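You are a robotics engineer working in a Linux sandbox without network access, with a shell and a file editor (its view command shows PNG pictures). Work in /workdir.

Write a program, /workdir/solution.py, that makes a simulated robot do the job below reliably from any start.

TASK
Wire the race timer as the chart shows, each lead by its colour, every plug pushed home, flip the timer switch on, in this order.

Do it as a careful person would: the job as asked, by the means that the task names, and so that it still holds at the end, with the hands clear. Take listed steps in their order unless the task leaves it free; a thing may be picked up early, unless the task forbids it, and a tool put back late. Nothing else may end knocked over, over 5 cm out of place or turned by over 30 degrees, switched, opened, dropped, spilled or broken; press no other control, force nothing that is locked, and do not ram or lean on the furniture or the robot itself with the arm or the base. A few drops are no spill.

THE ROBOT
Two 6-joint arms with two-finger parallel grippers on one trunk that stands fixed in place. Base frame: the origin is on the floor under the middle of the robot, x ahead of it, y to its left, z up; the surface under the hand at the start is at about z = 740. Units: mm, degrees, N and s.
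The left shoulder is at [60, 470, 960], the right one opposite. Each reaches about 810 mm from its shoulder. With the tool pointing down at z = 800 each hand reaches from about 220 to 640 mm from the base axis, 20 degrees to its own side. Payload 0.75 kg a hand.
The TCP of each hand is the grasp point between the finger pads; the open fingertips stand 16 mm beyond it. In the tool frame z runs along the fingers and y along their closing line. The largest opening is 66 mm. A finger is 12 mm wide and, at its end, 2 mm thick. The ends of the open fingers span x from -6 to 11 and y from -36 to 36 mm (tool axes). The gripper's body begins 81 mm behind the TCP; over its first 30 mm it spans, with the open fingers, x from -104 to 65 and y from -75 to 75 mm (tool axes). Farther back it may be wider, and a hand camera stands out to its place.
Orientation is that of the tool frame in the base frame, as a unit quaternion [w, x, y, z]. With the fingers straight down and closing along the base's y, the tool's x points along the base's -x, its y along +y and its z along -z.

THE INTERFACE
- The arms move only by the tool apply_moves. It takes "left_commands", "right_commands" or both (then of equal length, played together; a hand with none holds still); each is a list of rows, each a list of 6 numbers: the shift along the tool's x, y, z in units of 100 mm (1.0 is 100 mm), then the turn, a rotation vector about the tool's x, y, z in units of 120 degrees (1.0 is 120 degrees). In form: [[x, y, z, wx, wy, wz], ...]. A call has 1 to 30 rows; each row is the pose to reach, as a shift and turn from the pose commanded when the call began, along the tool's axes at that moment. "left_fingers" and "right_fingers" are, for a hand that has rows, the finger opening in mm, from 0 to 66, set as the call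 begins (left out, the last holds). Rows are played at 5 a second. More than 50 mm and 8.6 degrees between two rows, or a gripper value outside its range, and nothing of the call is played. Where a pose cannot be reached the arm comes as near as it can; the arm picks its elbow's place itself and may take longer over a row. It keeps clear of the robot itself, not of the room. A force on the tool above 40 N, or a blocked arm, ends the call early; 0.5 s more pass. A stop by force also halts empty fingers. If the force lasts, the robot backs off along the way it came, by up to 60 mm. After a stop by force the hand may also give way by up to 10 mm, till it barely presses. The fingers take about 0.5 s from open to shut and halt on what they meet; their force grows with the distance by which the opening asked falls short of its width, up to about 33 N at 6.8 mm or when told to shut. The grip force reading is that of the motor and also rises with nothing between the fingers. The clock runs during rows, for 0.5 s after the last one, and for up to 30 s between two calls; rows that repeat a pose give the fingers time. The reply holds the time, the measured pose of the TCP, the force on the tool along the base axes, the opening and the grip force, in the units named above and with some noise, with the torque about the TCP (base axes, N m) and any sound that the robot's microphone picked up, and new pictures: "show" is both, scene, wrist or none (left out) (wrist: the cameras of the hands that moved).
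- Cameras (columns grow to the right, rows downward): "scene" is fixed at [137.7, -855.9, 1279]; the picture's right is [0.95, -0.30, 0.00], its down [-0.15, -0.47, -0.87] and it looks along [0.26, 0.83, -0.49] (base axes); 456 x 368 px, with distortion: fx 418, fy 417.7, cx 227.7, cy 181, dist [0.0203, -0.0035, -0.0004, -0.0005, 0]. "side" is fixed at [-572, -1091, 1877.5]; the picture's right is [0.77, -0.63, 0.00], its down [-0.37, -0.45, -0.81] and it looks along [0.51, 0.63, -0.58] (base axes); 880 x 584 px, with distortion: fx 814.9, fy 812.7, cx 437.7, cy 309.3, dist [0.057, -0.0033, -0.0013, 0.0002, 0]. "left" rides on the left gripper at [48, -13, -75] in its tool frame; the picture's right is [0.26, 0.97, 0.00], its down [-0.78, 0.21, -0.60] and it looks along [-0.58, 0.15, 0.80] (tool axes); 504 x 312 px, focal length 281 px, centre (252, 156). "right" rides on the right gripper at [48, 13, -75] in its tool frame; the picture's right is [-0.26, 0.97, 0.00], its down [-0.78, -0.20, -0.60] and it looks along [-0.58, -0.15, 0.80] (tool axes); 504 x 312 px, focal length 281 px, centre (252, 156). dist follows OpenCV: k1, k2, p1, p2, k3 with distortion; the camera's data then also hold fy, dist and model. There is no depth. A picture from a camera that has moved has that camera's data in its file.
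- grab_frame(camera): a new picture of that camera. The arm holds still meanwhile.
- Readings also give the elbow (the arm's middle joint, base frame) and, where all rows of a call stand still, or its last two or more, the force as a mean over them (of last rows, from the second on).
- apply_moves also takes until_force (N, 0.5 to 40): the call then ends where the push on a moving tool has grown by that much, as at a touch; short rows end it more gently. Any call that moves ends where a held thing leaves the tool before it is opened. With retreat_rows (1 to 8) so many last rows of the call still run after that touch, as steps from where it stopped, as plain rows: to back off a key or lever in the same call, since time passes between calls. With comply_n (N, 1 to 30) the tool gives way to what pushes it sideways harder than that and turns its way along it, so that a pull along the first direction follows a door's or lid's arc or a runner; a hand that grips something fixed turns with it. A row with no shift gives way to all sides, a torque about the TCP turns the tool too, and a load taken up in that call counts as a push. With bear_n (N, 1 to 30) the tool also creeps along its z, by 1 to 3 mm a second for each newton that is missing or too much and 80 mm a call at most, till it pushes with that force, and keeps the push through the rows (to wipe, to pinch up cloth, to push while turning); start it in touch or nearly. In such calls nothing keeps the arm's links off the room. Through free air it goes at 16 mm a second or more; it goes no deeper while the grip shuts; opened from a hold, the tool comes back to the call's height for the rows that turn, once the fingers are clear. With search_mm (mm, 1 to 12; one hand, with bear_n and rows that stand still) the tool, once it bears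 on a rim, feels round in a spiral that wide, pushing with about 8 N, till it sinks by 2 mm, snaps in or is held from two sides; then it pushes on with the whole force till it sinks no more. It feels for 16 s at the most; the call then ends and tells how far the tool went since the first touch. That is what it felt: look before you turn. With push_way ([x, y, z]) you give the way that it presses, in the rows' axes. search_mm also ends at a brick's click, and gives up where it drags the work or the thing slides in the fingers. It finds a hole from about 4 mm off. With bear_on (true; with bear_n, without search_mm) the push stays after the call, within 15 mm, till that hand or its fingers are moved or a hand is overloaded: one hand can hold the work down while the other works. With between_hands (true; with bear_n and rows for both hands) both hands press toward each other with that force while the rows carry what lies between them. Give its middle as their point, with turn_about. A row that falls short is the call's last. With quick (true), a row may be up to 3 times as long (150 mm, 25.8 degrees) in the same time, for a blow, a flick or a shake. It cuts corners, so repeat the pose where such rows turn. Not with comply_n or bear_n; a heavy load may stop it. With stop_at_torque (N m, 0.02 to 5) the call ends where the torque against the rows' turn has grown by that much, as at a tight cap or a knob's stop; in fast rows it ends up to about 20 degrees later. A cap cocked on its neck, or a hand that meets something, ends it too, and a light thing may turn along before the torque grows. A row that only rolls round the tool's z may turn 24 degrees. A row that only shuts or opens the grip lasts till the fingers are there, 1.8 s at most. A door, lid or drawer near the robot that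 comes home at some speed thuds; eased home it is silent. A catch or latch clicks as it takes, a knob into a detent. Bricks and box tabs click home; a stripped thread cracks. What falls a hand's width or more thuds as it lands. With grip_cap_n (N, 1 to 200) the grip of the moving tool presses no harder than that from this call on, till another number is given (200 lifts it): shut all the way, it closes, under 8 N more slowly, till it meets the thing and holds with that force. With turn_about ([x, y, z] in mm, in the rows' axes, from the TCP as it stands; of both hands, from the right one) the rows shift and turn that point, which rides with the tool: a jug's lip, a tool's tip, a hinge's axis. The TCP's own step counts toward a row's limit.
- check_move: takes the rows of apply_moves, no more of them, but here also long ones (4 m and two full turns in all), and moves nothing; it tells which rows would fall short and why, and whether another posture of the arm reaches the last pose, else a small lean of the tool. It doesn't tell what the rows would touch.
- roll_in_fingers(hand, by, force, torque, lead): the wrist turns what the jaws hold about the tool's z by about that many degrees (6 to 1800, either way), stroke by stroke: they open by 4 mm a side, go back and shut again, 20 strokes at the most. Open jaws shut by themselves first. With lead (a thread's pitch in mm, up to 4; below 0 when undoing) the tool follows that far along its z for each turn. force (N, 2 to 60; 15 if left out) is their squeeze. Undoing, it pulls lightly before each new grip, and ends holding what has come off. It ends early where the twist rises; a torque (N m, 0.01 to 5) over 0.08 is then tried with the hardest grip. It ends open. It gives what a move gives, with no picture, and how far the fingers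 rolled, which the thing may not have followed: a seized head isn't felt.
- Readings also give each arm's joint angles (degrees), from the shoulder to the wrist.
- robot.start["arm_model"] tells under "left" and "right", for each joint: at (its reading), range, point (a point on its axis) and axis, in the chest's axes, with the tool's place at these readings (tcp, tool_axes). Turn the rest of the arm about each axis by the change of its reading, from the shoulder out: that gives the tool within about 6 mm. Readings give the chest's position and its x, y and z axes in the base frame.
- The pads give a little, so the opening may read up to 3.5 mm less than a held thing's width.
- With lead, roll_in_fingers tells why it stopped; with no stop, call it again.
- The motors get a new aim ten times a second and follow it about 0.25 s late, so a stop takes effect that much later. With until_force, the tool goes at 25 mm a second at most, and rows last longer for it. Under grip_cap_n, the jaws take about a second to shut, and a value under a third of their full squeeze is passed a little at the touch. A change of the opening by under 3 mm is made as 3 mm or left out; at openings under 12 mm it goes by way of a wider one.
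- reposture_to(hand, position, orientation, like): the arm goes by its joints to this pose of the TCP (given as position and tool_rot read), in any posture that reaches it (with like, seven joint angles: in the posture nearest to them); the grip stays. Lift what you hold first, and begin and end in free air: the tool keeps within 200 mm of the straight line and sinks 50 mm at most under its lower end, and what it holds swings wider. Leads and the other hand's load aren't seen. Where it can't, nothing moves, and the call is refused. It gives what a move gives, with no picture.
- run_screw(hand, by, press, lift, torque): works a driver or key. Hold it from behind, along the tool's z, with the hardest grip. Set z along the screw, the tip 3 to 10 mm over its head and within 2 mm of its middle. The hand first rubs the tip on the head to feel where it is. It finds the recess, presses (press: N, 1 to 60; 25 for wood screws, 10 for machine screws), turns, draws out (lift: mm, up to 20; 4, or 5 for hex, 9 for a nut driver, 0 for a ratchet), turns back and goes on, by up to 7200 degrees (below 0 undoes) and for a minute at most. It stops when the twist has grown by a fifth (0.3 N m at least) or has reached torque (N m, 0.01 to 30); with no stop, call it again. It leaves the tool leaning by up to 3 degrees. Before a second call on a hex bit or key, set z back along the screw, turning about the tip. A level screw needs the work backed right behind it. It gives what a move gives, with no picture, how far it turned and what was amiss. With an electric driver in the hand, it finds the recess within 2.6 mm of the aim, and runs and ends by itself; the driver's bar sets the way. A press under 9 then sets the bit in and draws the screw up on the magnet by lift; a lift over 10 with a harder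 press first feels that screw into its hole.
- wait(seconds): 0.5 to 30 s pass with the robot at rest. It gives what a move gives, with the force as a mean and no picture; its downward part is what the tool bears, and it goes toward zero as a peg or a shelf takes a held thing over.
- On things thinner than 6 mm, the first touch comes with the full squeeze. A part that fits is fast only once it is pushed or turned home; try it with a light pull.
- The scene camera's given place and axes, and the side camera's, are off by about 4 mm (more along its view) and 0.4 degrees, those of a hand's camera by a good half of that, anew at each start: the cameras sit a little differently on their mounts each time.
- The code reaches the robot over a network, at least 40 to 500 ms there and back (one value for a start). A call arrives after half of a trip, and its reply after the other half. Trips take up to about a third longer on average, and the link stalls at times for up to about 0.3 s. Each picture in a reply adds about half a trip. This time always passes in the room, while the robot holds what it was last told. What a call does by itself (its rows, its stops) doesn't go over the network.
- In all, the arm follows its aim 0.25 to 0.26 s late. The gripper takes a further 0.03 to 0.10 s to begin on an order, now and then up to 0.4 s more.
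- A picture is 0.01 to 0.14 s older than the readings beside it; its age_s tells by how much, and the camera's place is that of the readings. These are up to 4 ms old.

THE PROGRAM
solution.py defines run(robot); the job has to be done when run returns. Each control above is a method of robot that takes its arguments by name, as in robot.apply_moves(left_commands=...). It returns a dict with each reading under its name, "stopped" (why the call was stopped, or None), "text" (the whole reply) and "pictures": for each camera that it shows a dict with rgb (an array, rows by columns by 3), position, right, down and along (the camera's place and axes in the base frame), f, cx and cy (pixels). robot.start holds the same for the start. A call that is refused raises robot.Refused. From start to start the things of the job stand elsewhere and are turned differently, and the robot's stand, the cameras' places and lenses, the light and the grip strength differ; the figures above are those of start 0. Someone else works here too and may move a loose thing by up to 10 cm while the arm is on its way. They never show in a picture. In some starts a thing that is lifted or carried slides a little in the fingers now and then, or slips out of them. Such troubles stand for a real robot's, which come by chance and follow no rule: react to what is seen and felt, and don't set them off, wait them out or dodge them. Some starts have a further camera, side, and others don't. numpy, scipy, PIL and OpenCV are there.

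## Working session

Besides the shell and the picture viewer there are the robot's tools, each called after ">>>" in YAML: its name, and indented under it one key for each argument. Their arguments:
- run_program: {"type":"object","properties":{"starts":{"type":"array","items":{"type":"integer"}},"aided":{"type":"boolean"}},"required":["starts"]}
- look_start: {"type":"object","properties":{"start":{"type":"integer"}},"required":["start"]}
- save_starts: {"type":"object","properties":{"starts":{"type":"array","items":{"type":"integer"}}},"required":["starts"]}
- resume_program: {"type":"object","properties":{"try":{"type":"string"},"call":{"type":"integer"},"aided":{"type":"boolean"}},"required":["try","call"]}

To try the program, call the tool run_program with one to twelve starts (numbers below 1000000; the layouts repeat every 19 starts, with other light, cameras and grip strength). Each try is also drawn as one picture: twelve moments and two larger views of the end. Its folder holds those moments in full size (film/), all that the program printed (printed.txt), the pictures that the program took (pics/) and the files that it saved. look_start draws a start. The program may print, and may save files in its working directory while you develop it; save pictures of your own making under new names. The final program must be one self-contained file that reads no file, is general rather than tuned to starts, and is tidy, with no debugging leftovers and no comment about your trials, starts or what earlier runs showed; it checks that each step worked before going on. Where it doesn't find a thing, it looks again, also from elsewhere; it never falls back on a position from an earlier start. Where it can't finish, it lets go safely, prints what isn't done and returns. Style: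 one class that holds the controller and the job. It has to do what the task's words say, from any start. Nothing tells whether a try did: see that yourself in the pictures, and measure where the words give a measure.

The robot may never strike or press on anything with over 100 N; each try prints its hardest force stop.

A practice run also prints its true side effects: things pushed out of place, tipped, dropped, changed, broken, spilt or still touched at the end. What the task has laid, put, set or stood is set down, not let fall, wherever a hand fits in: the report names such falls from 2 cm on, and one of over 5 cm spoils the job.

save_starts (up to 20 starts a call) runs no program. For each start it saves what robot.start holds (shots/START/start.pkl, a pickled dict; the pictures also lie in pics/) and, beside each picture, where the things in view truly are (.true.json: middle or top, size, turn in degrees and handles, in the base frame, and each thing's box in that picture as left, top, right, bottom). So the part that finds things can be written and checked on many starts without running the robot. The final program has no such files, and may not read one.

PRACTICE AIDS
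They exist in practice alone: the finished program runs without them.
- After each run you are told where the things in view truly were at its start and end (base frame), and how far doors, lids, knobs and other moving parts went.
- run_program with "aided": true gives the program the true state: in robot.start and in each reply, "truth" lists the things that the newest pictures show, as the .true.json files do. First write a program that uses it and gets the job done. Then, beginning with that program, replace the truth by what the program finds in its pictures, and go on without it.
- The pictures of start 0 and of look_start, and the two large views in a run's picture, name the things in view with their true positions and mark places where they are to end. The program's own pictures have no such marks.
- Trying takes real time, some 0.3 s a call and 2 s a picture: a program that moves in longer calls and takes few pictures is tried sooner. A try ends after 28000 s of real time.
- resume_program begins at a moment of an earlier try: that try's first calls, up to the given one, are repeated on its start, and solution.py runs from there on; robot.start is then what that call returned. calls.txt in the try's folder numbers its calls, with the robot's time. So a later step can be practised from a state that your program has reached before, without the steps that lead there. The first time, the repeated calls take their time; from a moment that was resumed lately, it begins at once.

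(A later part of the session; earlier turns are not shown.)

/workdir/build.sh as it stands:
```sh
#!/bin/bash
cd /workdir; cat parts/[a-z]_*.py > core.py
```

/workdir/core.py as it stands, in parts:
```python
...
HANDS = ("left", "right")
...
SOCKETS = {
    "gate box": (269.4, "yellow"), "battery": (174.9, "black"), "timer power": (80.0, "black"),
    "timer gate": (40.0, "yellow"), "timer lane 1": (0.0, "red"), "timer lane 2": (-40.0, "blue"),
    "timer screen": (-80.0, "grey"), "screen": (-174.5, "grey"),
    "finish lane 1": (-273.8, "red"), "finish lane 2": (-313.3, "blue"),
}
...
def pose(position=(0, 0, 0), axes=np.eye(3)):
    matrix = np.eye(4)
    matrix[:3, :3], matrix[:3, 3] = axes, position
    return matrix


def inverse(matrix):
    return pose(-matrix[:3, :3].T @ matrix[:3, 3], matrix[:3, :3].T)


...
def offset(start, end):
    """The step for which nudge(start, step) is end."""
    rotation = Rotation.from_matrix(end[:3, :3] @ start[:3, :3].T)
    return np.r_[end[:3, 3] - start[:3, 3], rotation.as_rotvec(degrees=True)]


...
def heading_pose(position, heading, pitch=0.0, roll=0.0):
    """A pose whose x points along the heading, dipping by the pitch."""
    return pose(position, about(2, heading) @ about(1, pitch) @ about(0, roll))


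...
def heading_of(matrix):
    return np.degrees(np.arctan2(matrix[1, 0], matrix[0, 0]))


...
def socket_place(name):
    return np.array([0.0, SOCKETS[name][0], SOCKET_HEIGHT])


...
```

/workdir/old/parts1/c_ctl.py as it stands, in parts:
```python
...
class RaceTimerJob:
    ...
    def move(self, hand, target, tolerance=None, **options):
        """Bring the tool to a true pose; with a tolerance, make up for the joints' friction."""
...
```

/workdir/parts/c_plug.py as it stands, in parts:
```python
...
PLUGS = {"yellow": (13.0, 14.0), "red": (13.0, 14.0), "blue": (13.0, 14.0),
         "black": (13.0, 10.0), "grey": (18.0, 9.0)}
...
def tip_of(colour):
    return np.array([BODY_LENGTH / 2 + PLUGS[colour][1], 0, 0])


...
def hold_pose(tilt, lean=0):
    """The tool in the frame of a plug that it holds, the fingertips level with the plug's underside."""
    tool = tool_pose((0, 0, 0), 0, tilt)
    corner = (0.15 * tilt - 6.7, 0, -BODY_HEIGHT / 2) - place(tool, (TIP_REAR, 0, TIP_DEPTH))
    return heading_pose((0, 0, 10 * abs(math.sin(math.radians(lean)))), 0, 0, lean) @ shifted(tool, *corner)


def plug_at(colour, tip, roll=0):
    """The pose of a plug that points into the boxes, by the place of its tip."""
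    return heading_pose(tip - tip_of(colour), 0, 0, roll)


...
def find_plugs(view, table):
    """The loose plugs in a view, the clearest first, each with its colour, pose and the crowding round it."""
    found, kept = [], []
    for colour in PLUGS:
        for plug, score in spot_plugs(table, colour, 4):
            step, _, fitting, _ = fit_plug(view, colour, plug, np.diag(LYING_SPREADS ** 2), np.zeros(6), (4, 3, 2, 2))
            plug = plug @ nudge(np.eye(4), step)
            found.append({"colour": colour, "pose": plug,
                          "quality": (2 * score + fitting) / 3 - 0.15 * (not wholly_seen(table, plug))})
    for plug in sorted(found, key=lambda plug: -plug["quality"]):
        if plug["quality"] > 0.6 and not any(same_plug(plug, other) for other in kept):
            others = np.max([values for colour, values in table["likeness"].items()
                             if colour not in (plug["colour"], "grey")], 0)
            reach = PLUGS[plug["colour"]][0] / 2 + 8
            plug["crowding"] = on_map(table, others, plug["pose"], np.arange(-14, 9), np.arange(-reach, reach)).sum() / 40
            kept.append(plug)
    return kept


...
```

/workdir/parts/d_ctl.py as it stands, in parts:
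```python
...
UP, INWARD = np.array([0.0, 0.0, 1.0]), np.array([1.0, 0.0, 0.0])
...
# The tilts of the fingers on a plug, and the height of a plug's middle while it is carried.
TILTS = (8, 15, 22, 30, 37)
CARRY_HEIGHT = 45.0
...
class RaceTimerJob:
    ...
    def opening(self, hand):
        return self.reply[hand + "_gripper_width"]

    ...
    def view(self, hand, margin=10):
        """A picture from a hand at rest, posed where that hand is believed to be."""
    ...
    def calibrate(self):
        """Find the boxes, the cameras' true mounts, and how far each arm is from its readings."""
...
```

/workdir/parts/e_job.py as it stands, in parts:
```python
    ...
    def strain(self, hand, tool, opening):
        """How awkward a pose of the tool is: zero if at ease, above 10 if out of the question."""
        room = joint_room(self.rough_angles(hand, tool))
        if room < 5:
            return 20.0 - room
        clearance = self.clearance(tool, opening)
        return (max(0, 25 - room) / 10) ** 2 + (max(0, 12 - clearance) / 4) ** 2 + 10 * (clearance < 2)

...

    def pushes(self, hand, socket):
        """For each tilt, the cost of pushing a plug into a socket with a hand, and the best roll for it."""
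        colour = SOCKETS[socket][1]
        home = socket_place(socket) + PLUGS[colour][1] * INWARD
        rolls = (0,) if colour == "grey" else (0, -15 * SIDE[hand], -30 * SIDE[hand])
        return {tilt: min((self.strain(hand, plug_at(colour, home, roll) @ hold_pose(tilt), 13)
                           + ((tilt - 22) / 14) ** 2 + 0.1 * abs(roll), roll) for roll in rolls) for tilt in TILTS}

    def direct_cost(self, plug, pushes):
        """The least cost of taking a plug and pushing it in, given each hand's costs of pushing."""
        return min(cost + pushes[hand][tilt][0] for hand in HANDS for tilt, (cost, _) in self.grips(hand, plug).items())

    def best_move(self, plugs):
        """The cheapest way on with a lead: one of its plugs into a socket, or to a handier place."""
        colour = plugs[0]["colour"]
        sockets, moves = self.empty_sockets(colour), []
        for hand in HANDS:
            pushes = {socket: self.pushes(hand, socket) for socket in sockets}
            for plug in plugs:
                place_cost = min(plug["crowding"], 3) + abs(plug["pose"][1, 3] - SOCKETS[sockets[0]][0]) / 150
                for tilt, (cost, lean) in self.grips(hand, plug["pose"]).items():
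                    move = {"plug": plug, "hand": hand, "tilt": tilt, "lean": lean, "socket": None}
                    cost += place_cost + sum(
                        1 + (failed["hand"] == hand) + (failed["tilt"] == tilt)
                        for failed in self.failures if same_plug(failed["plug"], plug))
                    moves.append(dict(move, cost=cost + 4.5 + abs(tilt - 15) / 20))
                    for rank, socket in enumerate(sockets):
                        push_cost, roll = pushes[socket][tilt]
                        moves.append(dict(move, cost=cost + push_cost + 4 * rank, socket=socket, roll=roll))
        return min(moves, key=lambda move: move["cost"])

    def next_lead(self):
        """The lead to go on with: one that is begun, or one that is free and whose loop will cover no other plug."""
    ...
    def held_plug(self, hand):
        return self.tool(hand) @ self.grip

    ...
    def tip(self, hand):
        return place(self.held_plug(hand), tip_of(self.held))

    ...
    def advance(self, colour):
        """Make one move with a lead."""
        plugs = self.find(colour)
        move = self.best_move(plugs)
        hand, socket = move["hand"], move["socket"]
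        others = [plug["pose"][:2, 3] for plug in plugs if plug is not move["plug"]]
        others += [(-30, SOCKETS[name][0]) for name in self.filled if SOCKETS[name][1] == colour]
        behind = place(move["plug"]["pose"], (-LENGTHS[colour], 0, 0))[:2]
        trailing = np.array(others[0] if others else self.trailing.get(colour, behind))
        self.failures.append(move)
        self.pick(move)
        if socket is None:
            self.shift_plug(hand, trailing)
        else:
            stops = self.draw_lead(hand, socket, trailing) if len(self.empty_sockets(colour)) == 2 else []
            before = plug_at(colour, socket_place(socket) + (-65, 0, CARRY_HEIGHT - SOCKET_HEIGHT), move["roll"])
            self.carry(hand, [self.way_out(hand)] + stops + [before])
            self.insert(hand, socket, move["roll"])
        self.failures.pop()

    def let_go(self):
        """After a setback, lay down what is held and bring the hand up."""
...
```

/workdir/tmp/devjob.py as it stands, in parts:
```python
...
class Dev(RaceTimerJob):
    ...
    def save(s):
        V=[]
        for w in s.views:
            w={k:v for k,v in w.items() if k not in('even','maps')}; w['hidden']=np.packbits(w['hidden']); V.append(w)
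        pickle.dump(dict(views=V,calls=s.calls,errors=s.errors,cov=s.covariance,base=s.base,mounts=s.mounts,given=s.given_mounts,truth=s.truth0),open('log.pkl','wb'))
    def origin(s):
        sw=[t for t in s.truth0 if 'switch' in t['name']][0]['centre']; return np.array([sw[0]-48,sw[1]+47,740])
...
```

```bash
cd /workdir; python3 - <<'E'
import re
p='/workdir/parts/e_job.py'; s=open(p).read()
a=s.index('    def pushes'); b=s.index('    def direct_cost')
s=s[:a]+'''    def pushes(self, hand, socket):
        """For each tilt, the cost of pushing a plug into a socket with a hand."""
        plug = plug_at(SOCKETS[socket][1], socket_place(socket) + 5 * INWARD)
        return {tilt: self.strain(hand, plug @ hold_pose(tilt), 13) + ((tilt - 20) / 14) ** 2 for tilt in TILTS}

'''+s[b:]
s=s.replace("pushes[hand][tilt][0]","pushes[hand][tilt]")
s=s.replace('''                        push_cost, roll = pushes[socket][tilt]
                        moves.append(dict(move, cost=cost + push_cost + 4 * rank, socket=socket, roll=roll))''','''                        moves.append(dict(move, cost=cost + pushes[socket][tilt] + 4 * rank, socket=socket))''')
s=s.replace(', move["roll"])',')').replace(', roll, ',', ').replace(', roll)',')')
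open(p,'w').write(s)
p='/workdir/parts/c_plug.py'; s=open(p).read()
s=s.replace("def plug_at(colour, tip, roll=0):","def plug_at(colour, tip):").replace("heading_pose(tip - tip_of(colour), 0, 0, roll)","pose(tip - tip_of(colour))")
s=s.replace('''            others = np.max([values for colour, values in table["likeness"].items()
                             if colour not in (plug["colour"], "grey")], 0)''','''            unclear = (plug["colour"], "grey", "black" if plug["colour"] == "grey" else None)
            others = np.max([values for colour, values in table["likeness"].items() if colour not in unclear], 0)''')
open(p,'w').write(s)
p='/workdir/parts/d_ctl.py'; s=open(p).read()
s=s.replace("TILTS = (8, 15, 22, 30, 37)","TILTS = (8, 14, 20, 28, 36)")
open(p,'w').write(s)
E
./build.sh; grep -n roll parts/e_job.py; cat >> tmp/devjob.py <<'E'
    def log(s,*a): print(f"[{s.reply['clock']:.0f} #{s.robot.n} v{len(s.views)-1}]",*a,file=open('trace.txt','a'))
    def near(s,colour,p):
        T=s.robot.truth
        if not T: return None
        c=[(np.array(t['centre'])-s.origin(),t.get('yaw'),t.get('tilt')) for t in T if t['name']==colour+' plug']
        return min(c,key=lambda c:np.linalg.norm(c[0]-p)) if c else None
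    def advance(s,colour):
        s.step=getattr(s,'step',0)+1; s.ncall=s.robot.n
        d={k:v for k,v in s.__dict__.items() if k not in('robot','views','calls')}; d['reply']={k:v for k,v in s.reply.items() if k!='pictures'}
        pickle.dump(d,open(f's{s.step}.pkl','wb'))
        s.log('STEP',s.step,colour)
        try: super().advance(colour)
        except RuntimeError as e: s.log('  SETBACK',e); raise
    def pick(s,m):
        P=m['plug']['pose']; s.log('  pick',m['hand'],'t',m['tilt'],'lean',m['lean'],'->',m['socket'],'cost %.1f q %.2f crowd %.1f'%(m['cost'],m['plug']['quality'],m['plug']['crowding']),P[:2,3],'%.0f'%heading_of(P))
        super().pick(m); v=s.views[-1]
        s.log('  held w',s.opening(m['hand']),'fit %.2f %.2f'%(s.views[-2]['held'][1],v['held'][1]),'grip',offset(np.eye(4),hold_pose(m['tilt'])@s.grip)[[0,2,4]],'truth',s.near(s.held,P[:3,3]))
    def put_down(s,hand,plug):
        super().put_down(hand,plug); s.log('  put',plug[:2,3],'%.0f'%heading_of(plug))
    def draw_lead(s,hand,socket,trailing):
        r=super().draw_lead(hand,socket,trailing); s.log('  draw',trailing,[p[:2,3] for p in r],'->',s.whereabouts[s.held]); return r
    def sight_socket(s,hand,socket):
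        t0=s.tip(hand); g=s.grip; r=super().sight_socket(hand,socket); v=s.views[-1]; H=socket_place(socket); P=s.held_plug(hand)
        n=s.near(s.held,H)
        s.log('   sight',sys._getframe(1).f_code.co_name,r,'tip',t0-H,'->',s.tip(hand)-H,'dgrip',offset(np.eye(4),inverse(g)@s.grip)[[0,2,4]],'fit %.2f'%v['held'][1],v['fit'][1],v['fit'][2],'true',None if n is None else (n[0]-H+((36+PLUGS[s.held][1])/2,0,0),n[1]+90,n[2]))
        return r
    def feel_face(s,hand,socket):
        super().feel_face(hand,socket); s.log('   felt %.1f'%s.felt)
    def push(s,hand):
        r=super().push(hand); s.log('   push',' '.join(f"{f}:{d:.1f}{'S'*k}" for f,d,k in s.pushed),s.reply['stopped']); return r
    def insert(s,hand,socket):
        c=s.held; super().insert(hand,socket); s.view(hand); n=s.near(c,socket_place(socket)); s.log('  IN',socket,None if n is None else (n[0]-socket_place(socket),n[1]+90,n[2]))
E
cat > solution.py <<'E'
import sys; sys.path.insert(0,'/workdir/tmp')
from devjob import *
def run(robot):
    j=Dev(robot)
    try:
        j.calibrate()
        j.log([int(100*v['fit'][1]/max(1,v['fit'][2])) for v in j.views if 'fit' in v],[j.mounts[h][:3,3]-j.given_mounts[h][:3,3] for h in HANDS])
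        for _ in range(6):
            j.lead=j.next_lead()
            try: j.advance(j.lead)
            except RuntimeError as e: j.let_go()
    finally: j.save()
E
```

```text
(no output)
```

>>> run_program:
  starts: [0,21,3]
  aided: true

```text
start 0: the program ran to its end; ended at 388 s after 221 calls; force stops 7, the hardest at 54 N; side effects: none; picture: runs/016_start0/film.png
truly, at the start (base frame, mm): red lead middle [330.0, 180.0, 743.0]; red plug middle [296.0, 392.0, 746.0], turned 9.0 degrees; red plug middle [363.0, -31.0, 746.0], turned -171.0 degrees; black lead middle [333.0, -224.0, 743.0]; black plug middle [285.0, -96.0, 746.0], turned 20.0 degrees; black plug middle [381.0, -352.0, 746.0], turned -160.0 degrees; grey lead middle [387.0, 379.0, 743.0]; grey plug middle [346.0, 509.0, 746.0], turned 18.0 degrees; grey plug middle [428.0, 249.0, 746.0], turned -162.0 degrees; blue lead middle [413.0, -219.0, 743.0]; blue plug middle [422.0, -5.0, 746.0], turned -2.0 degrees; blue plug middle [405.0, -433.0, 746.0], turned 179.0 degrees; yellow lead middle [398.0, -71.0, 743.0]; yellow plug middle [409.0, 128.0, 746.0], turned -2.0 degrees; yellow plug middle [366.0, -265.0, 746.0], turned 164.0 degrees; timer switch middle [528.0, -12.0, 816.0], slid to 0.0 (shut 0.0, open 15.0)
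truly, at the end (base frame, mm): red lead middle [328.0, 180.0, 743.0]; red plug middle [295.0, 392.0, 746.0], turned 8.0 degrees; red plug middle [363.0, -31.0, 746.0], turned -171.0 degrees; black lead middle [345.0, 160.0, 758.0]; black plug middle [466.0, 210.0, 781.0], turned -90.0 degrees; black plug middle [246.0, 69.0, 746.0], turned 137.0 degrees; grey lead middle [284.0, 131.0, 745.0]; grey plug middle [320.0, 260.0, 746.0], turned -21.0 degrees; grey plug middle [285.0, -5.0, 746.0], turned -167.0 degrees; blue lead middle [414.0, -219.0, 743.0]; blue plug middle [422.0, -5.0, 746.0], turned -2.0 degrees; blue plug middle [405.0, -433.0, 746.0], turned 179.0 degrees; yellow lead middle [388.0, -54.0, 743.0]; yellow plug middle [409.0, 128.0, 746.0], turned -2.0 degrees; yellow plug middle [272.0, -115.0, 746.0], turned 66.0 degrees; timer switch middle [528.0, -12.0, 816.0], slid to 0.0 (shut 0.0, open 15.0)
truly, parts that move: timer switch slides from 0 (shut) to 15 (open) mm: 0 at the start, 0 to 0 on the way, 0 at the end
  #47 88.8 r aim-read [0. 0. 0.] true [-194.7 -127.3   13.7] F [0.4, -0.2, 4.8] w 11.8 ['stops so far: 1, the hardest at 40 N', 'stopped in row 1 (right hand): the force on the tool passed its limit at 40 N (the readings are from after the stop); the commanded pose is now the measured one']
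  #79 150.5 l aim-read [0. 0. 0.] true [ -9.5 175.3  51.8] F [-4.6, 2.9, 3.4] w 11.8 ['stops so far: 2, the hardest at 40 N', 'stopped in row 3 (left hand): the force on the tool passed its limit at 40 N (the readings are from after the stop); the commanded pose is now the measured one']
  #100 181.6 l aim-read [0. 0. 0.] true [ -9.  175.   51.2] F [-2.3, 2.5, 4.5] w 11.8 ['stops so far: 3, the hardest at 40 N', 'stopped in row 3 (left hand): the force on the tool passed its limit at 40 N (the readings are from after the stop); the commanded pose is now the measured one']
  #122 213.6 l aim-read [0. 0. 0.] true [ -9.  174.8  51.6] F [-3.5, 2.5, 4.7] w 11.8 ['stops so far: 4, the hardest at 41 N', 'stopped in row 3 (left hand): the force on the tool passed its limit at 41 N (the readings are from after the stop); the commanded pose is now the measured one']
  #146 249.1 l aim-read [0. 0. 0.] true [ -8.9 175.2  51.3] F [-3.3, 2.1, 3.8] w 11.8 ['stops so far: 5, the hardest at 41 N', 'stopped in row 3 (left hand): the force on the tool passed its limit at 40 N (the readings are from after the stop); the commanded pose is now the measured one']
  #161 274.7 l aim-read [0. 0. 0.] true [-91.3 175.4  15.8] F [-0.4, 0.7, 3.7] w 17.1 ['stops so far: 6, the hardest at 41 N', 'stopped in row 1 (left hand): the force on the tool passed its limit at 40 N (the readings are from after the stop); the commanded pose is now the measured one']
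  #206 357.3 l aim-read [0. 0. 0.] true [-234.1   29.3   30.7] F [0.5, -1.3, -1.0] w 2.3 ['stops so far: 7, the hardest at 54 N', 'stopped in row 1 (left hand): the force on the tool passed its limit at 54 N (the readings are from after the stop); the commanded pose is now the measured one']

start 21: the program ran to its end; ended at 318 s after 185 calls; force stops 4, the hardest at 40 N; side effects: none; picture: runs/016_start21/film.png
truly, at the start (base frame, mm): red lead middle [349.0, 79.0, 743.0]; red plug middle [283.0, 283.0, 746.0], turned 18.0 degrees; red plug middle [414.0, -125.0, 746.0], turned -162.0 degrees; black lead middle [328.0, -317.0, 743.0]; black plug middle [350.0, -182.0, 746.0], turned -9.0 degrees; black plug middle [306.0, -452.0, 746.0], turned 171.0 degrees; grey lead middle [404.0, 224.0, 743.0]; grey plug middle [439.0, 356.0, 746.0], turned -10.0 degrees; grey plug middle [392.0, 87.0, 746.0], turned 170.0 degrees; blue lead middle [465.0, -308.0, 743.0]; blue plug middle [463.0, -94.0, 746.0], turned 1.0 degrees; blue plug middle [468.0, -522.0, 746.0], turned -179.0 degrees; yellow lead middle [433.0, -32.0, 743.0]; yellow plug middle [402.0, 165.0, 746.0], turned 9.0 degrees; yellow plug middle [464.0, -228.0, 746.0], turned -171.0 degrees; timer switch middle [578.0, -62.0, 816.0], slid to 0.0 (shut 0.0, open 15.0)
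truly, at the end (base frame, mm): red lead middle [349.0, 79.0, 743.0]; red plug middle [283.0, 283.0, 746.0], turned 18.0 degrees; red plug middle [414.0, -125.0, 746.0], turned -162.0 degrees; black lead middle [392.0, 106.0, 747.0]; black plug middle [506.0, 182.0, 747.0], turned -66.0 degrees; black plug middle [307.0, 4.0, 746.0], turned 148.0 degrees; grey lead middle [404.0, 224.0, 743.0]; grey plug middle [439.0, 356.0, 746.0], turned -10.0 degrees; grey plug middle [392.0, 87.0, 746.0], turned 170.0 degrees; blue lead middle [465.0, -308.0, 743.0]; blue plug middle [463.0, -94.0, 746.0], turned 1.0 degrees; blue plug middle [468.0, -522.0, 746.0], turned -179.0 degrees; yellow lead middle [433.0, -32.0, 743.0]; yellow plug middle [402.0, 165.0, 746.0], turned 9.0 degrees; yellow plug middle [464.0, -228.0, 746.0], turned -171.0 degrees; timer switch middle [578.0, -62.0, 816.0], slid to 0.0 (shut 0.0, open 15.0)
truly, parts that move: timer switch slides from 0 (shut) to 15 (open) mm: 0 at the start, 0 to 0 on the way, 0 at the end
  #82 150.5 l aim-read [0. 0. 0.] true [-14.1 174.7  52.4] F [-1.4, 0.7, 4.6] w 11.7 ['stops so far: 1, the hardest at 40 N', 'stopped in row 3 (left hand): the force on the tool passed its limit at 40 N (the readings are from after the stop); the commanded pose is now the measured one']
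  #103 181.3 l aim-read [0. 0. 0.] true [-12.3 174.9  52.2] F [-1.4, 1.6, 5.4] w 11.7 ['stops so far: 2, the hardest at 40 N', 'stopped in row 3 (left hand): the force on the tool passed its limit at 40 N (the readings are from after the stop); the commanded pose is now the measured one']
  #124 212.0 l aim-read [0. 0. 0.] true [-11.9 174.9  52.4] F [-3.1, 2.0, 3.3] w 11.7 ['stops so far: 3, the hardest at 40 N', 'stopped in row 3 (left hand): the force on the tool passed its limit at 40 N (the readings are from after the stop); the commanded pose is now the measured one']
  #139 232.8 l aim-read [0. 0. 0.] true [ -9.5 175.7  62.1] F [1.1, -0.9, -0.4] w 12.0 ['stops so far: 4, the hardest at 40 N', 'stopped in row 3 (left hand): the arm was blocked (hand on something outside); the commanded pose is now the measured one']
  #162 275.8 l aim-read [0. 0. 0.] true [-220.6   14.    16.4] F [-1.9, 2.1, 0.2] w 12.0 ['stops so far: 5, the hardest at 40 N', 'stopped in row 1 (left hand): the force on the tool passed its limit at 40 N (the readings are from after the stop); the commanded pose is now the measured one']

start 3: the program ran to its end; ended at 492 s after 255 calls; force stops 2, the hardest at 40 N; side effects: none; picture: runs/016_start3/film.png
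truly, at the start (base frame, mm): red lead middle [321.0, 150.0, 743.0]; red plug middle [287.0, 360.0, 746.0], turned 5.0 degrees; red plug middle [363.0, -58.0, 746.0], turned -169.0 degrees; black lead middle [263.0, -133.0, 743.0]; black plug middle [248.0, 3.0, 746.0], turned 6.0 degrees; black plug middle [278.0, -269.0, 746.0], turned -174.0 degrees; grey lead middle [354.0, 353.0, 743.0]; grey plug middle [387.0, 484.0, 746.0], turned -16.0 degrees; grey plug middle [320.0, 221.0, 746.0], turned 164.0 degrees; blue lead middle [313.0, -215.0, 743.0]; blue plug middle [326.0, -1.0, 746.0], turned -3.0 degrees; blue plug middle [300.0, -428.0, 746.0], turned 177.0 degrees; yellow lead middle [446.0, -89.0, 743.0]; yellow plug middle [442.0, 109.0, 746.0], turned 1.0 degrees; yellow plug middle [451.0, -288.0, 746.0], turned -179.0 degrees; timer switch middle [528.0, -12.0, 816.0], slid to 0.0 (shut 0.0, open 15.0)
truly, at the end (base frame, mm): red lead middle [257.0, 178.0, 743.0]; red plug middle [290.0, 369.0, 746.0], turned -28.0 degrees; red plug middle [348.0, -2.0, 746.0], turned -132.0 degrees; black lead middle [263.0, -133.0, 743.0]; black plug middle [248.0, 3.0, 746.0], turned 6.0 degrees; black plug middle [278.0, -269.0, 746.0], turned -174.0 degrees; grey lead middle [393.0, -82.0, 773.0]; grey plug middle [466.0, -45.0, 780.0], turned -90.0 degrees; grey plug middle [465.0, -139.0, 780.0], turned -93.0 degrees; blue lead middle [313.0, -216.0, 743.0]; blue plug middle [320.0, -4.0, 746.0], turned 3.0 degrees; blue plug middle [300.0, -429.0, 746.0], turned 176.0 degrees; yellow lead middle [377.0, 195.0, 758.0]; yellow plug middle [462.0, 305.0, 779.0], turned -90.0 degrees; yellow plug middle [469.0, 75.0, 780.0], turned -90.0 degrees; timer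 switch middle [528.0, -12.0, 816.0], slid to 0.0 (shut 0.0, open 15.0)
truly, parts that move: timer switch slides from 0 (shut) to 15 (open) mm: 0 at the start, 0 to 0 on the way, 0 at the end
  #152 317.0 l aim-read [0. 0. 0.] true [-19.4 269.4  54. ] F [-4.3, 1.1, 4.4] w 11.8 ['stops so far: 1, the hardest at 40 N', 'stopped in row 3 (left hand): the force on the tool passed its limit at 40 N (the readings are from after the stop); the commanded pose is now the measured one']
  #167 340.0 l aim-read [0. 0. 0.] true [-17.4 269.4  53.7] F [-2.2, 3.0, 4.4] w 11.8 ['stops so far: 2, the hardest at 40 N', 'stopped in row 3 (left hand): the force on the tool passed its limit at 40 N (the readings are from after the stop); the commanded pose is now the measured one']
```

```bash
cd /workdir; cat runs/016_start0/trace.txt
```

```text
[74 #41 v19] [75, 75, 81, 61, 0, 76, 82, 67, 66, 82, 72, 76, 82, 42, 73, 68, 79, 73] [array([-0. ,  0.1, -2. ]), array([-0.8, -1.8,  3.3])]
[74 #41 v19] STEP 1 black
[74 #41 v19]   pick right t 14 lean 0 -> None cost 6.6 q 0.97 crowd 0.0 [-193.2 -130.9] 111
[90 #49 v22]   held w 12.9 fit 1.00 0.85 grip [-0.6 -2.8  1.3] truth (array([-197., -134.,   35.]), 21.0, 90)
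[101 #53 v22]   put [-200.    0.] 75
[101 #53 v22] STEP 2 black
[101 #53 v22]   pick left t 20 lean 0 -> battery cost 1.2 q 0.80 crowd 0.0 [-200.    0.] 75
[121 #62 v25]   held w 11.8 fit 0.77 0.82 grip [-7.7 -1.4  0.9] truth (array([-207.,    5.,   22.]), -15.0, 91)
[121 #62 v25]   draw [-130.9 -276.5] [array([-200. ,    9.2]), array([-200. ,  214.9])] -> [-166.5  -68.1]
[130 #65 v26]    sight line_up False tip [-17.    0.2   1.7] -> [-16.9   0.6   4. ] dgrip [-0.4 -0.1 -0.1] fit 0.80 68 83 true (array([-18. ,   1.1,   5. ]), -1.0, 90)
[134 #67 v27]    sight line_up True tip [-16.5  -0.4  -0.4] -> [-16.8  -0.   -0.5] dgrip [-0.1  0.1 -0.7] fit 0.82 54 72 true (array([-18. ,   0.1,   1. ]), -1.0, 90)
[137 #69 v28]    sight feel_face False tip [  0.2  -0.6 -10.2] -> [ 0.4 -0.6 -9.9] dgrip [ 0.2 -0.  -0.9] fit 0.89 32 84 true (array([ 0. ,  0.1, -8. ]), -1.0, 88)
[137 #69 v28]    felt 1.4
[152 #80 v28]    push 0:0.7 4:1.7 8:2.8 11:3.8 14:4.9 16:5.7 18:7.1 21:7.2 24:7.2 28:6.6 None
[156 #83 v29]    sight line_up True tip [-15.3  -0.    0.4] -> [-14.9  -0.2   0.1] dgrip [-0.2 -0.1  1.6] fit 0.83 46 75 true (array([-15. ,   0.1,   2. ]), -1.0, 88)
[163 #87 v29]    push 0:1.7 4:1.8 8:2.3 None
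[168 #90 v30]    sight line_up True tip [-16.8  -0.6   0.8] -> [-16.7  -0.5   0.1] dgrip [0.1 0.  0.8] fit 0.79 50 77 true (array([-17. ,   0.1,   2. ]), -1.0, 88)
[183 #101 v30]    push 0:1.1 4:2.1 8:4.5 11:5.9 14:6.5 16:7.6 18:7.7 21:7.8 24:7.9 28:7.4 None
[187 #104 v31]    sight line_up True tip [-15.5  -0.7  -1.2] -> [-15.3  -0.6  -1.1] dgrip [ 0.  -0.1  0.2] fit 0.88 60 76 true (array([-16. ,   0.1,   1. ]), 0.0, 88)
[194 #108 v31]    push 0:1.5 4:1.7 8:1.7 None
[199 #111 v32]    sight line_up True tip [-16.1   0.4   0.7] -> [-16.1   0.4   1.1] dgrip [ 0.   0.1 -0.2] fit 0.86 65 81 true (array([-17. ,   1.1,   3. ]), 0.0, 89)
[215 #123 v32]    push 0:1.0 4:2.4 8:5.2 11:6.1 14:6.7 16:7.8 18:7.9 21:8.0 24:8.1 28:8.2 32:7.7 None
[220 #126 v33]    sight line_up False tip [-15.8   1.1  -0.6] -> [-15.5   1.2  -0.4] dgrip [-0.  -0.1 -0.2] fit 0.85 66 79 true (array([-17. ,   2.1,   1. ]), 0.0, 89)
[223 #128 v34]    sight line_up True tip [-15.4  -1.2  -0.4] -> [-15.3  -1.   -1.1] dgrip [ 0.3 -0.1  0.3] fit 0.89 61 78 true (array([-17. ,  -0.9,   2. ]), 0.0, 88)
[230 #132 v34]    push 0:1.6 4:1.7 8:1.8 None
[235 #135 v35]    sight line_up True tip [-16.7   0.3  -0.1] -> [-16.9   0.4   0.2] dgrip [-0.2  0.1 -0.4] fit 0.86 60 76 true (array([-18. ,   1.1,   3. ]), -1.0, 89)
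[250 #147 v35]    push 0:1.6 4:2.0 8:3.0 11:4.3 14:5.7 16:6.8 18:7.9 21:8.0 24:8.1 28:8.1 32:7.7 None
[255 #150 v36]    sight line_up True tip [-15.3   0.5  -0. ] -> [-15.2   0.4   0.4] dgrip [-0.  -0.  -0.1] fit 0.86 64 81 true (array([-16. ,   1.1,   3. ]), -1.0, 88)
[255 #150 v36]   SETBACK the black plug did not go into the battery socket
[264 #155 v36]   put [-95.  175.8] -0
[264 #155 v36] STEP 3 black
[264 #155 v36]   pick left t 14 lean 0 -> battery cost 0.3 q 0.80 crowd 0.0 [-95.  175.8] -0
[275 #161 v38]   SETBACK the fingers shut to 17.1 mm on the black plug
[279 #164 v38] STEP 4 black
[279 #164 v38]   pick left t 20 lean 0 -> battery cost 2.6 q 0.99 crowd 0.0 [-96.2 175.9] -1
[293 #172 v41]   held w 11.8 fit 0.98 0.70 grip [-3.3 -3.  -0.7] truth (array([-101.,  181.,   27.]), -89.0, 87)
[293 #172 v41]   draw [-130.9 -276.5] [array([-200. ,  214.9]), array([-200. ,  214.9])] -> [-124.6  -59.9]
[306 #176 v42]    sight line_up True tip [-18.3  -0.2  -0.1] -> [-17.8  -0.2   0.2] dgrip [ 0.4 -0.7  0.5] fit 0.77 50 65 true (array([-21. ,   0.1,   4. ]), 1.0, 88)
[309 #178 v43]    sight feel_face False tip [ 0.6 -1.6 -7.8] -> [ 0.4 -1.5 -7.3] dgrip [-0.2  0.7  1. ] fit 0.73 44 83 true (array([ 0. , -0.9, -5. ]), 0.0, 89)
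[309 #178 v43]    felt 3.5
[316 #182 v43]    push 0:1.5 4:1.6 8:1.5 None
[321 #185 v44]    sight line_up True tip [-16.6  -0.   -0.3] -> [-15.9  -0.   -0.1] dgrip [-0.1 -0.7 -1.5] fit 0.74 40 70 true (array([-17. ,   0.1,   2. ]), 1.0, 90)
[334 #195 v44]    push 0:1.5 4:2.1 8:3.3 11:4.2 14:5.5 16:6.3 18:6.8 21:7.1 24:11.0S None
[338 #198 v45]   IN battery (array([-14. ,   0.1,   1. ]), 0.0, 87)
[338 #198 v45] STEP 5 black
[342 #200 v46]   pick left t 20 lean 0 -> timer power cost 0.3 q 0.97 crowd 0.0 [-236.2   38.6] -136
[357 #206 v48]   SETBACK the fingers shut to 2.3 mm on the black plug
[361 #209 v48] STEP 6 grey
[361 #209 v48]   pick left t 14 lean 0 -> None cost 7.1 q 0.89 crowd 0.0 [-52.1 212.4] -72
[375 #217 v51]   held w 16.7 fit 0.81 0.65 grip [-2.4  4.9 -1.5] truth (array([-54., 216.,  28.]), -162.0, 89)
[388 #221 v51]   put [-200.  -40.] -67
```

```bash
cd /workdir; cut -c1-190 runs/016_start3/trace.txt; grep -v sight runs/016_start21/trace.txt | cut -c1-190
```

```text
[82 #41 v19] [57, 70, 74, 60, 0, 80, 89, 74, 63, 71, 60, 72, 78, 17, 80, 65, 69, 69] [array([ 2.6,  1.9, -1.8]), array([-1.1, -3.1,  3.1])]
[82 #41 v19] STEP 1 grey
[82 #41 v19]   pick left t 14 lean 0 -> None cost 6.9 q 0.81 crowd 0.0 [-158.7  185.3] -106
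[105 #50 v22]   held w 17.1 fit 0.75 0.69 grip [ 0.8 -0.5 -3.6] truth (array([-164.,  188.,   33.]), 166.0, 91)
[117 #54 v22]   put [-200.    0.] -74
[117 #54 v22] STEP 2 grey
[117 #54 v22]   pick right t 8 lean 0 -> screen cost 2.2 q 0.80 crowd 0.0 [-200.    0.] -74
[138 #63 v25]   held w 16.9 fit 0.80 0.95 grip [-0.1  0.9 -1.4] truth (array([-200.,   -1.,   20.]), -171.0, 94)
[138 #63 v25]   draw [-133.8  277.2] [array([-200. ,   -2.6]), array([-200. , -254.5])] -> [-171.7   29.1]
[148 #66 v26]    sight line_up True tip [-17.5   1.5   2.6] -> [-17.5   2.    4.6] dgrip [-0.7  0.4 -0.6] fit 0.93 28 40 true (array([-17.5,   2.5,   6. ]), -1.0, 90)
[153 #68 v27]    sight line_up True tip [-17.2   0.5  -0.8] -> [-17.3   0.3  -0.6] dgrip [-0.1  0.1 -0.9] fit 0.95 20 30 true (array([-17.5,   0.5,   1. ]), 0.0, 90)
[157 #70 v28]    sight feel_face False tip [ 0.   4.2 -8.8] -> [ 0.3  4.2 -9.2] dgrip [ 0.3 -0.4  0.5] fit 0.92 28 37 true (array([-0.5,  4.5, -7. ]), 0.0, 88)
[157 #70 v28]    felt 0.1
[174 #80 v28]    push 0:1.0 4:2.0 8:3.0 11:3.1 14:3.4 16:4.6 18:5.3 21:5.7 24:8.9S None
[177 #83 v29]   IN screen (array([-15. ,   1.5,   0. ]), -5.0, 89)
[177 #83 v29] STEP 3 grey
[184 #86 v30]   pick right t 20 lean 0 -> timer screen cost 1.2 q 0.94 crowd 0.6 [-138.8    8.2] 50
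[204 #95 v33]   held w 16.9 fit 0.87 0.73 grip [-3.7  1.6 -6.7] truth (array([-141.,    1.,   26.]), -41.0, 89)
[211 #98 v34]    sight line_up True tip [-14.4  -1.9   0.6] -> [-14.1  -1.7  -2.6] dgrip [ 0.5 -2.   7.3] fit 0.99 65 78 true (array([-14.5,  -1. ,   1. ]), 0.0, 83)
[215 #100 v35]    sight feel_face True tip [ 0.1  3.3 -9.8] -> [-0.5  3.1 -9.5] dgrip [-0.5  0.4  0.9] fit 0.92 55 73 true (array([-0.5,  3. , -8. ]), 0.0, 90)
[215 #100 v35]    felt 0.4
[224 #104 v35]    push 0:-0.2 4:-0.1 8:-0.2 None
[229 #107 v36]    sight line_up True tip [-16.2   1.3   0.5] -> [-16.2   1.3   0.4] dgrip [ 0.2 -0.1 -0.4] fit 0.93 62 86 true (array([-15.5,   1. ,   1. ]), 0.0, 91)
[237 #111 v36]    push 0:-0.2 4:0.9 8:2.2 None
[242 #114 v37]    sight line_up True tip [-16.3  -0.1  -1.2] -> [-16.4  -0.1  -1.5] dgrip [-0.  0.  1.] fit 0.89 54 84 true (array([-16.5,   0. ,   0. ]), 0.0, 89)
[255 #121 v37]    push 0:0.1 4:1.0 8:2.6 11:4.1 14:5.4 16:9.2S None
[259 #124 v38]   IN timer screen (array([-14.,   0.,   0.]), 0.0, 90)
[259 #124 v38] STEP 4 yellow
[259 #124 v38]   pick left t 14 lean -10 -> gate box cost 2.9 q 0.97 crowd 0.2 [-38.6  70.7] 93
[280 #133 v41]   held w 11.9 fit 1.00 0.82 grip [ 2.6 -3.1 -1.5] truth (array([-42.,  79.,  23.]), 1.0, 91)
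[280 #133 v41]   draw [ -27.1 -319.6] [array([-200. ,  182.9]), array([-200. ,  429.4])] -> [-120.7   27.1]
[293 #137 v42]    sight line_up True tip [-17.7  -2.3   0.8] -> [-18.4  -3.4   1.9] dgrip [-0.5  0.3  0.2] fit 0.77 24 41 true (array([-18. ,  -2.4,   3. ]), 0.0, 88)
[297 #139 v43]    sight line_up True tip [-16.7   0.5  -0.9] -> [-16.9   0.8  -0.9] dgrip [-0.1  0.1  0.1] fit 0.80 25 43 true (array([-17. ,   1.6,   1. ]), 1.0, 88)
[301 #141 v44]    sight feel_face True tip [ 0.  -1.4 -9.2] -> [ 0.1 -1.6 -9. ] dgrip [ 0.1 -0.2 -0.7] fit 0.76 22 38 true (array([ 0. , -0.4, -8. ]), 0.0, 88)
[301 #141 v44]    felt 0.2
[318 #153 v44]    push 0:1.9 4:2.5 8:3.9 11:4.5 14:6.7 16:7.0 18:7.4 21:7.7 24:8.7 28:9.9 32:9.8 None
[323 #156 v45]    sight line_up True tip [-14.9  -0.3   1.6] -> [-15.2  -0.4   0.9] dgrip [-0.2 -0.   1.4] fit 0.73 27 41 true (array([-15. ,   0.6,   3. ]), 0.0, 87)
[341 #168 v45]    push 0:1.5 4:3.1 8:4.1 11:7.4 14:8.1 16:8.5 18:9.0 21:9.4 24:9.8 28:11.4 32:11.8 None
[346 #171 v46]    sight line_up True tip [-15.4   0.1   0.5] -> [-15.5   0.1  -0.1] dgrip [-0.1 -0.3  0.9] fit 0.79 30 43 true (array([-15. ,   0.6,   2. ]), 0.0, 86)
[354 #175 v46]    push 0:-0.2 4:-0.2 8:-0.1 None
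[359 #178 v47]    sight line_up True tip [-15.8   0.3  -1.3] -> [-15.8   0.3  -2.1] dgrip [ 0.2 -0.1  1. ] fit 0.79 28 43 true (array([-16. ,   1.6,   0. ]), 0.0, 87)
[366 #182 v47]    push 0:0.9 4:1.2 8:1.6 None
[371 #185 v48]    sight line_up True tip [-15.7   0.6   0.5] -> [-14.5   0.7  -0.7] dgrip [ 1.1 -0.8  0.8] fit 0.80 26 45 true (array([-16. ,   1.6,   2. ]), 0.0, 88)
[379 #189 v48]    push 0:1.3 4:2.0 8:2.5 None
[384 #192 v49]    sight line_up True tip [-17.2   0.3   0.8] -> [-15.5   0.2  -0.6] dgrip [ 1.6 -1.   1.3] fit 0.86 29 47 true (array([-19. ,   0.6,   3. ]), 0.0, 89)
[402 #204 v49]    push 0:2.6 4:3.1 8:3.5 11:3.5 14:3.5 16:3.6 18:3.6 21:3.7 24:3.6 28:5.1 32:11.0 None
[407 #207 v50]    sight line_up True tip [-15.8  -0.8  -0.8] -> [-22.9  -0.8  -3.8] dgrip [-6.9 -0.9  3.9] fit 0.95 29 45 true (array([-26. ,   0.6,   3. ]), 0.0, 81)
[411 #209 v51]    sight line_up True tip [-16.    0.5  -0.2] -> [-17.2   0.4   0. ] dgrip [-1.1  0.9  1.2] fit 0.95 31 49 true (array([-20. ,   1.6,   5. ]), 1.0, 85)
[429 #221 v51]    push 0:3.6 4:4.1 8:4.7 11:4.9 14:5.9 16:7.7 18:10.4 21:10.6 24:10.7 28:11.2 32:12.9 None
[432 #224 v52]   IN gate box (array([-18. ,   0.6,  -1. ]), 0.0, 93)
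[432 #224 v52] STEP 5 yellow
[436 #226 v53]   pick left t 14 lean 0 -> timer gate cost 0.3 q 0.98 crowd 0.1 [-140.2   32.4] -47
[453 #234 v56]   held w 11.8 fit 0.98 0.91 grip [-0.7 -2.9 -0. ] truth (array([-142.,   36.,   26.]), -137.0, 89)
[460 #237 v57]    sight line_up True tip [-15.1   2.   -0.6] -> [-16.9   2.    2.4] dgrip [-2.   1.5 -1.7] fit 0.88 53 75 true (array([-17.,   2.,   3.]), 0.0, 90)
[464 #239 v58]    sight feel_face True tip [-0.  -2.6 -9.4] -> [ 0.2 -2.4 -9.1] dgrip [ 0.2 -0.4 -0.6] fit 0.95 57 64 true (array([ 0., -2., -8.]), -1.0, 88)
[464 #239 v58]    felt -0.3
[478 #247 v58]    push 0:1.3 4:1.5 8:5.0 11:8.8 14:9.8 16:10.4 18:14.1S None
[482 #250 v59]   IN timer gate (array([-11.,   0.,   0.]), 0.0, 89)
[482 #250 v59] STEP 6 black
[482 #250 v59]   pick left t 14 lean 10 -> battery cost 3.5 q 0.96 crowd 0.0 [-230.8  -32.8] 96
[488 #252 v60]   SETBACK the black plug is not where it was seen
[72 #41 v19] [75, 71, 81, 67, 0, 79, 82, 66, 39, 75, 65, 76, 78, 75, 79, 67, 70, 69] [array([-2.1,  1.4,  2.9]), array([ 0.1, -1.5,  2.7])]
[72 #41 v19] STEP 1 black
[72 #41 v19]   pick right t 8 lean 0 -> None cost 7.1 q 0.97 crowd 0.0 [-178.4 -168. ] 82
[88 #49 v22]   held w 12.0 fit 1.00 0.88 grip [-1.4  1.9 -0.5] truth (array([-183., -171.,   28.]), -9.0, 90)
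[100 #53 v22]   put [-200.   40.] 87
[100 #53 v22] STEP 2 black
[100 #53 v22]   pick left t 14 lean 0 -> battery cost 1.1 q 0.80 crowd 0.0 [-200.   40.] 87
[108 #56 v23]   SETBACK the black plug is not where it was seen
[112 #59 v23] STEP 3 black
[112 #59 v23]   pick left t 8 lean 0 -> battery cost 3.6 q 0.80 crowd 0.0 [-200.   40.] 87
[124 #67 v26]   held w 12.0 fit 1.00 0.83 grip [-3.8 -1.8 -0.1] truth (array([-204.,   43.,   17.]), -3.0, 91)
[124 #67 v26]   draw [-207.8 -244.9] [array([-200. ,   45.6]), array([-200. ,  214.9])] -> [-204.3  -70.1]
[137 #72 v28]    felt 3.4
[151 #83 v28]    push 0:1.5 4:1.8 8:3.1 11:4.6 14:5.7 16:6.4 18:6.5 21:6.4 24:6.6 28:6.3 None
[163 #90 v29]    push 0:1.5 4:1.7 8:1.8 None
[182 #104 v30]    push 0:2.0 4:2.9 8:4.2 11:5.0 14:6.8 16:7.9 18:8.4 21:8.4 24:8.7 28:8.4 None
[194 #111 v31]    push 0:1.9 4:2.0 8:2.1 None
[213 #125 v32]    push 0:2.5 4:2.5 8:4.0 11:5.8 14:6.3 16:7.2 18:7.4 21:7.9 24:8.3 28:8.4 None
[234 #140 v33]    push 0:2.5 4:2.7 8:2.8 11:2.9 14:2.8 16:2.9 18:2.9 21:3.1 24:3.1 28:4.4 32:11.3 None
[237 #143 v34]   IN battery (array([-24. ,  22.1, -34. ]), 24.0, 90)
[237 #143 v34] STEP 4 black
[243 #146 v35]   pick left t 20 lean 0 -> timer power cost 2.4 q 0.81 crowd 0.0 [-224.7   20.3] -121
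[261 #153 v37]   SETBACK the fingers shut to 0.0 mm on the black plug
[266 #156 v37] STEP 5 black
[266 #156 v37]   pick left t 14 lean 0 -> timer power cost 2.6 q 0.98 crowd 0.0 [-224.9   18.9] -122
[277 #164 v40]   held w 12.9 fit 1.00 0.38 grip [0. 0. 0.] truth (array([-223.,   19.,    6.]), 148.0, 90)
[303 #175 v44]   SETBACK the plug did not touch the box below the timer power socket
[312 #180 v44]   put [-95.  81.] -0
[312 #180 v44] STEP 6 black
[312 #180 v44]   pick left t 20 lean 0 -> timer power cost 0.0 q 0.80 crowd 0.0 [-95.  81.] -0
[314 #182 v45]   SETBACK the black plug is not where it was seen
```

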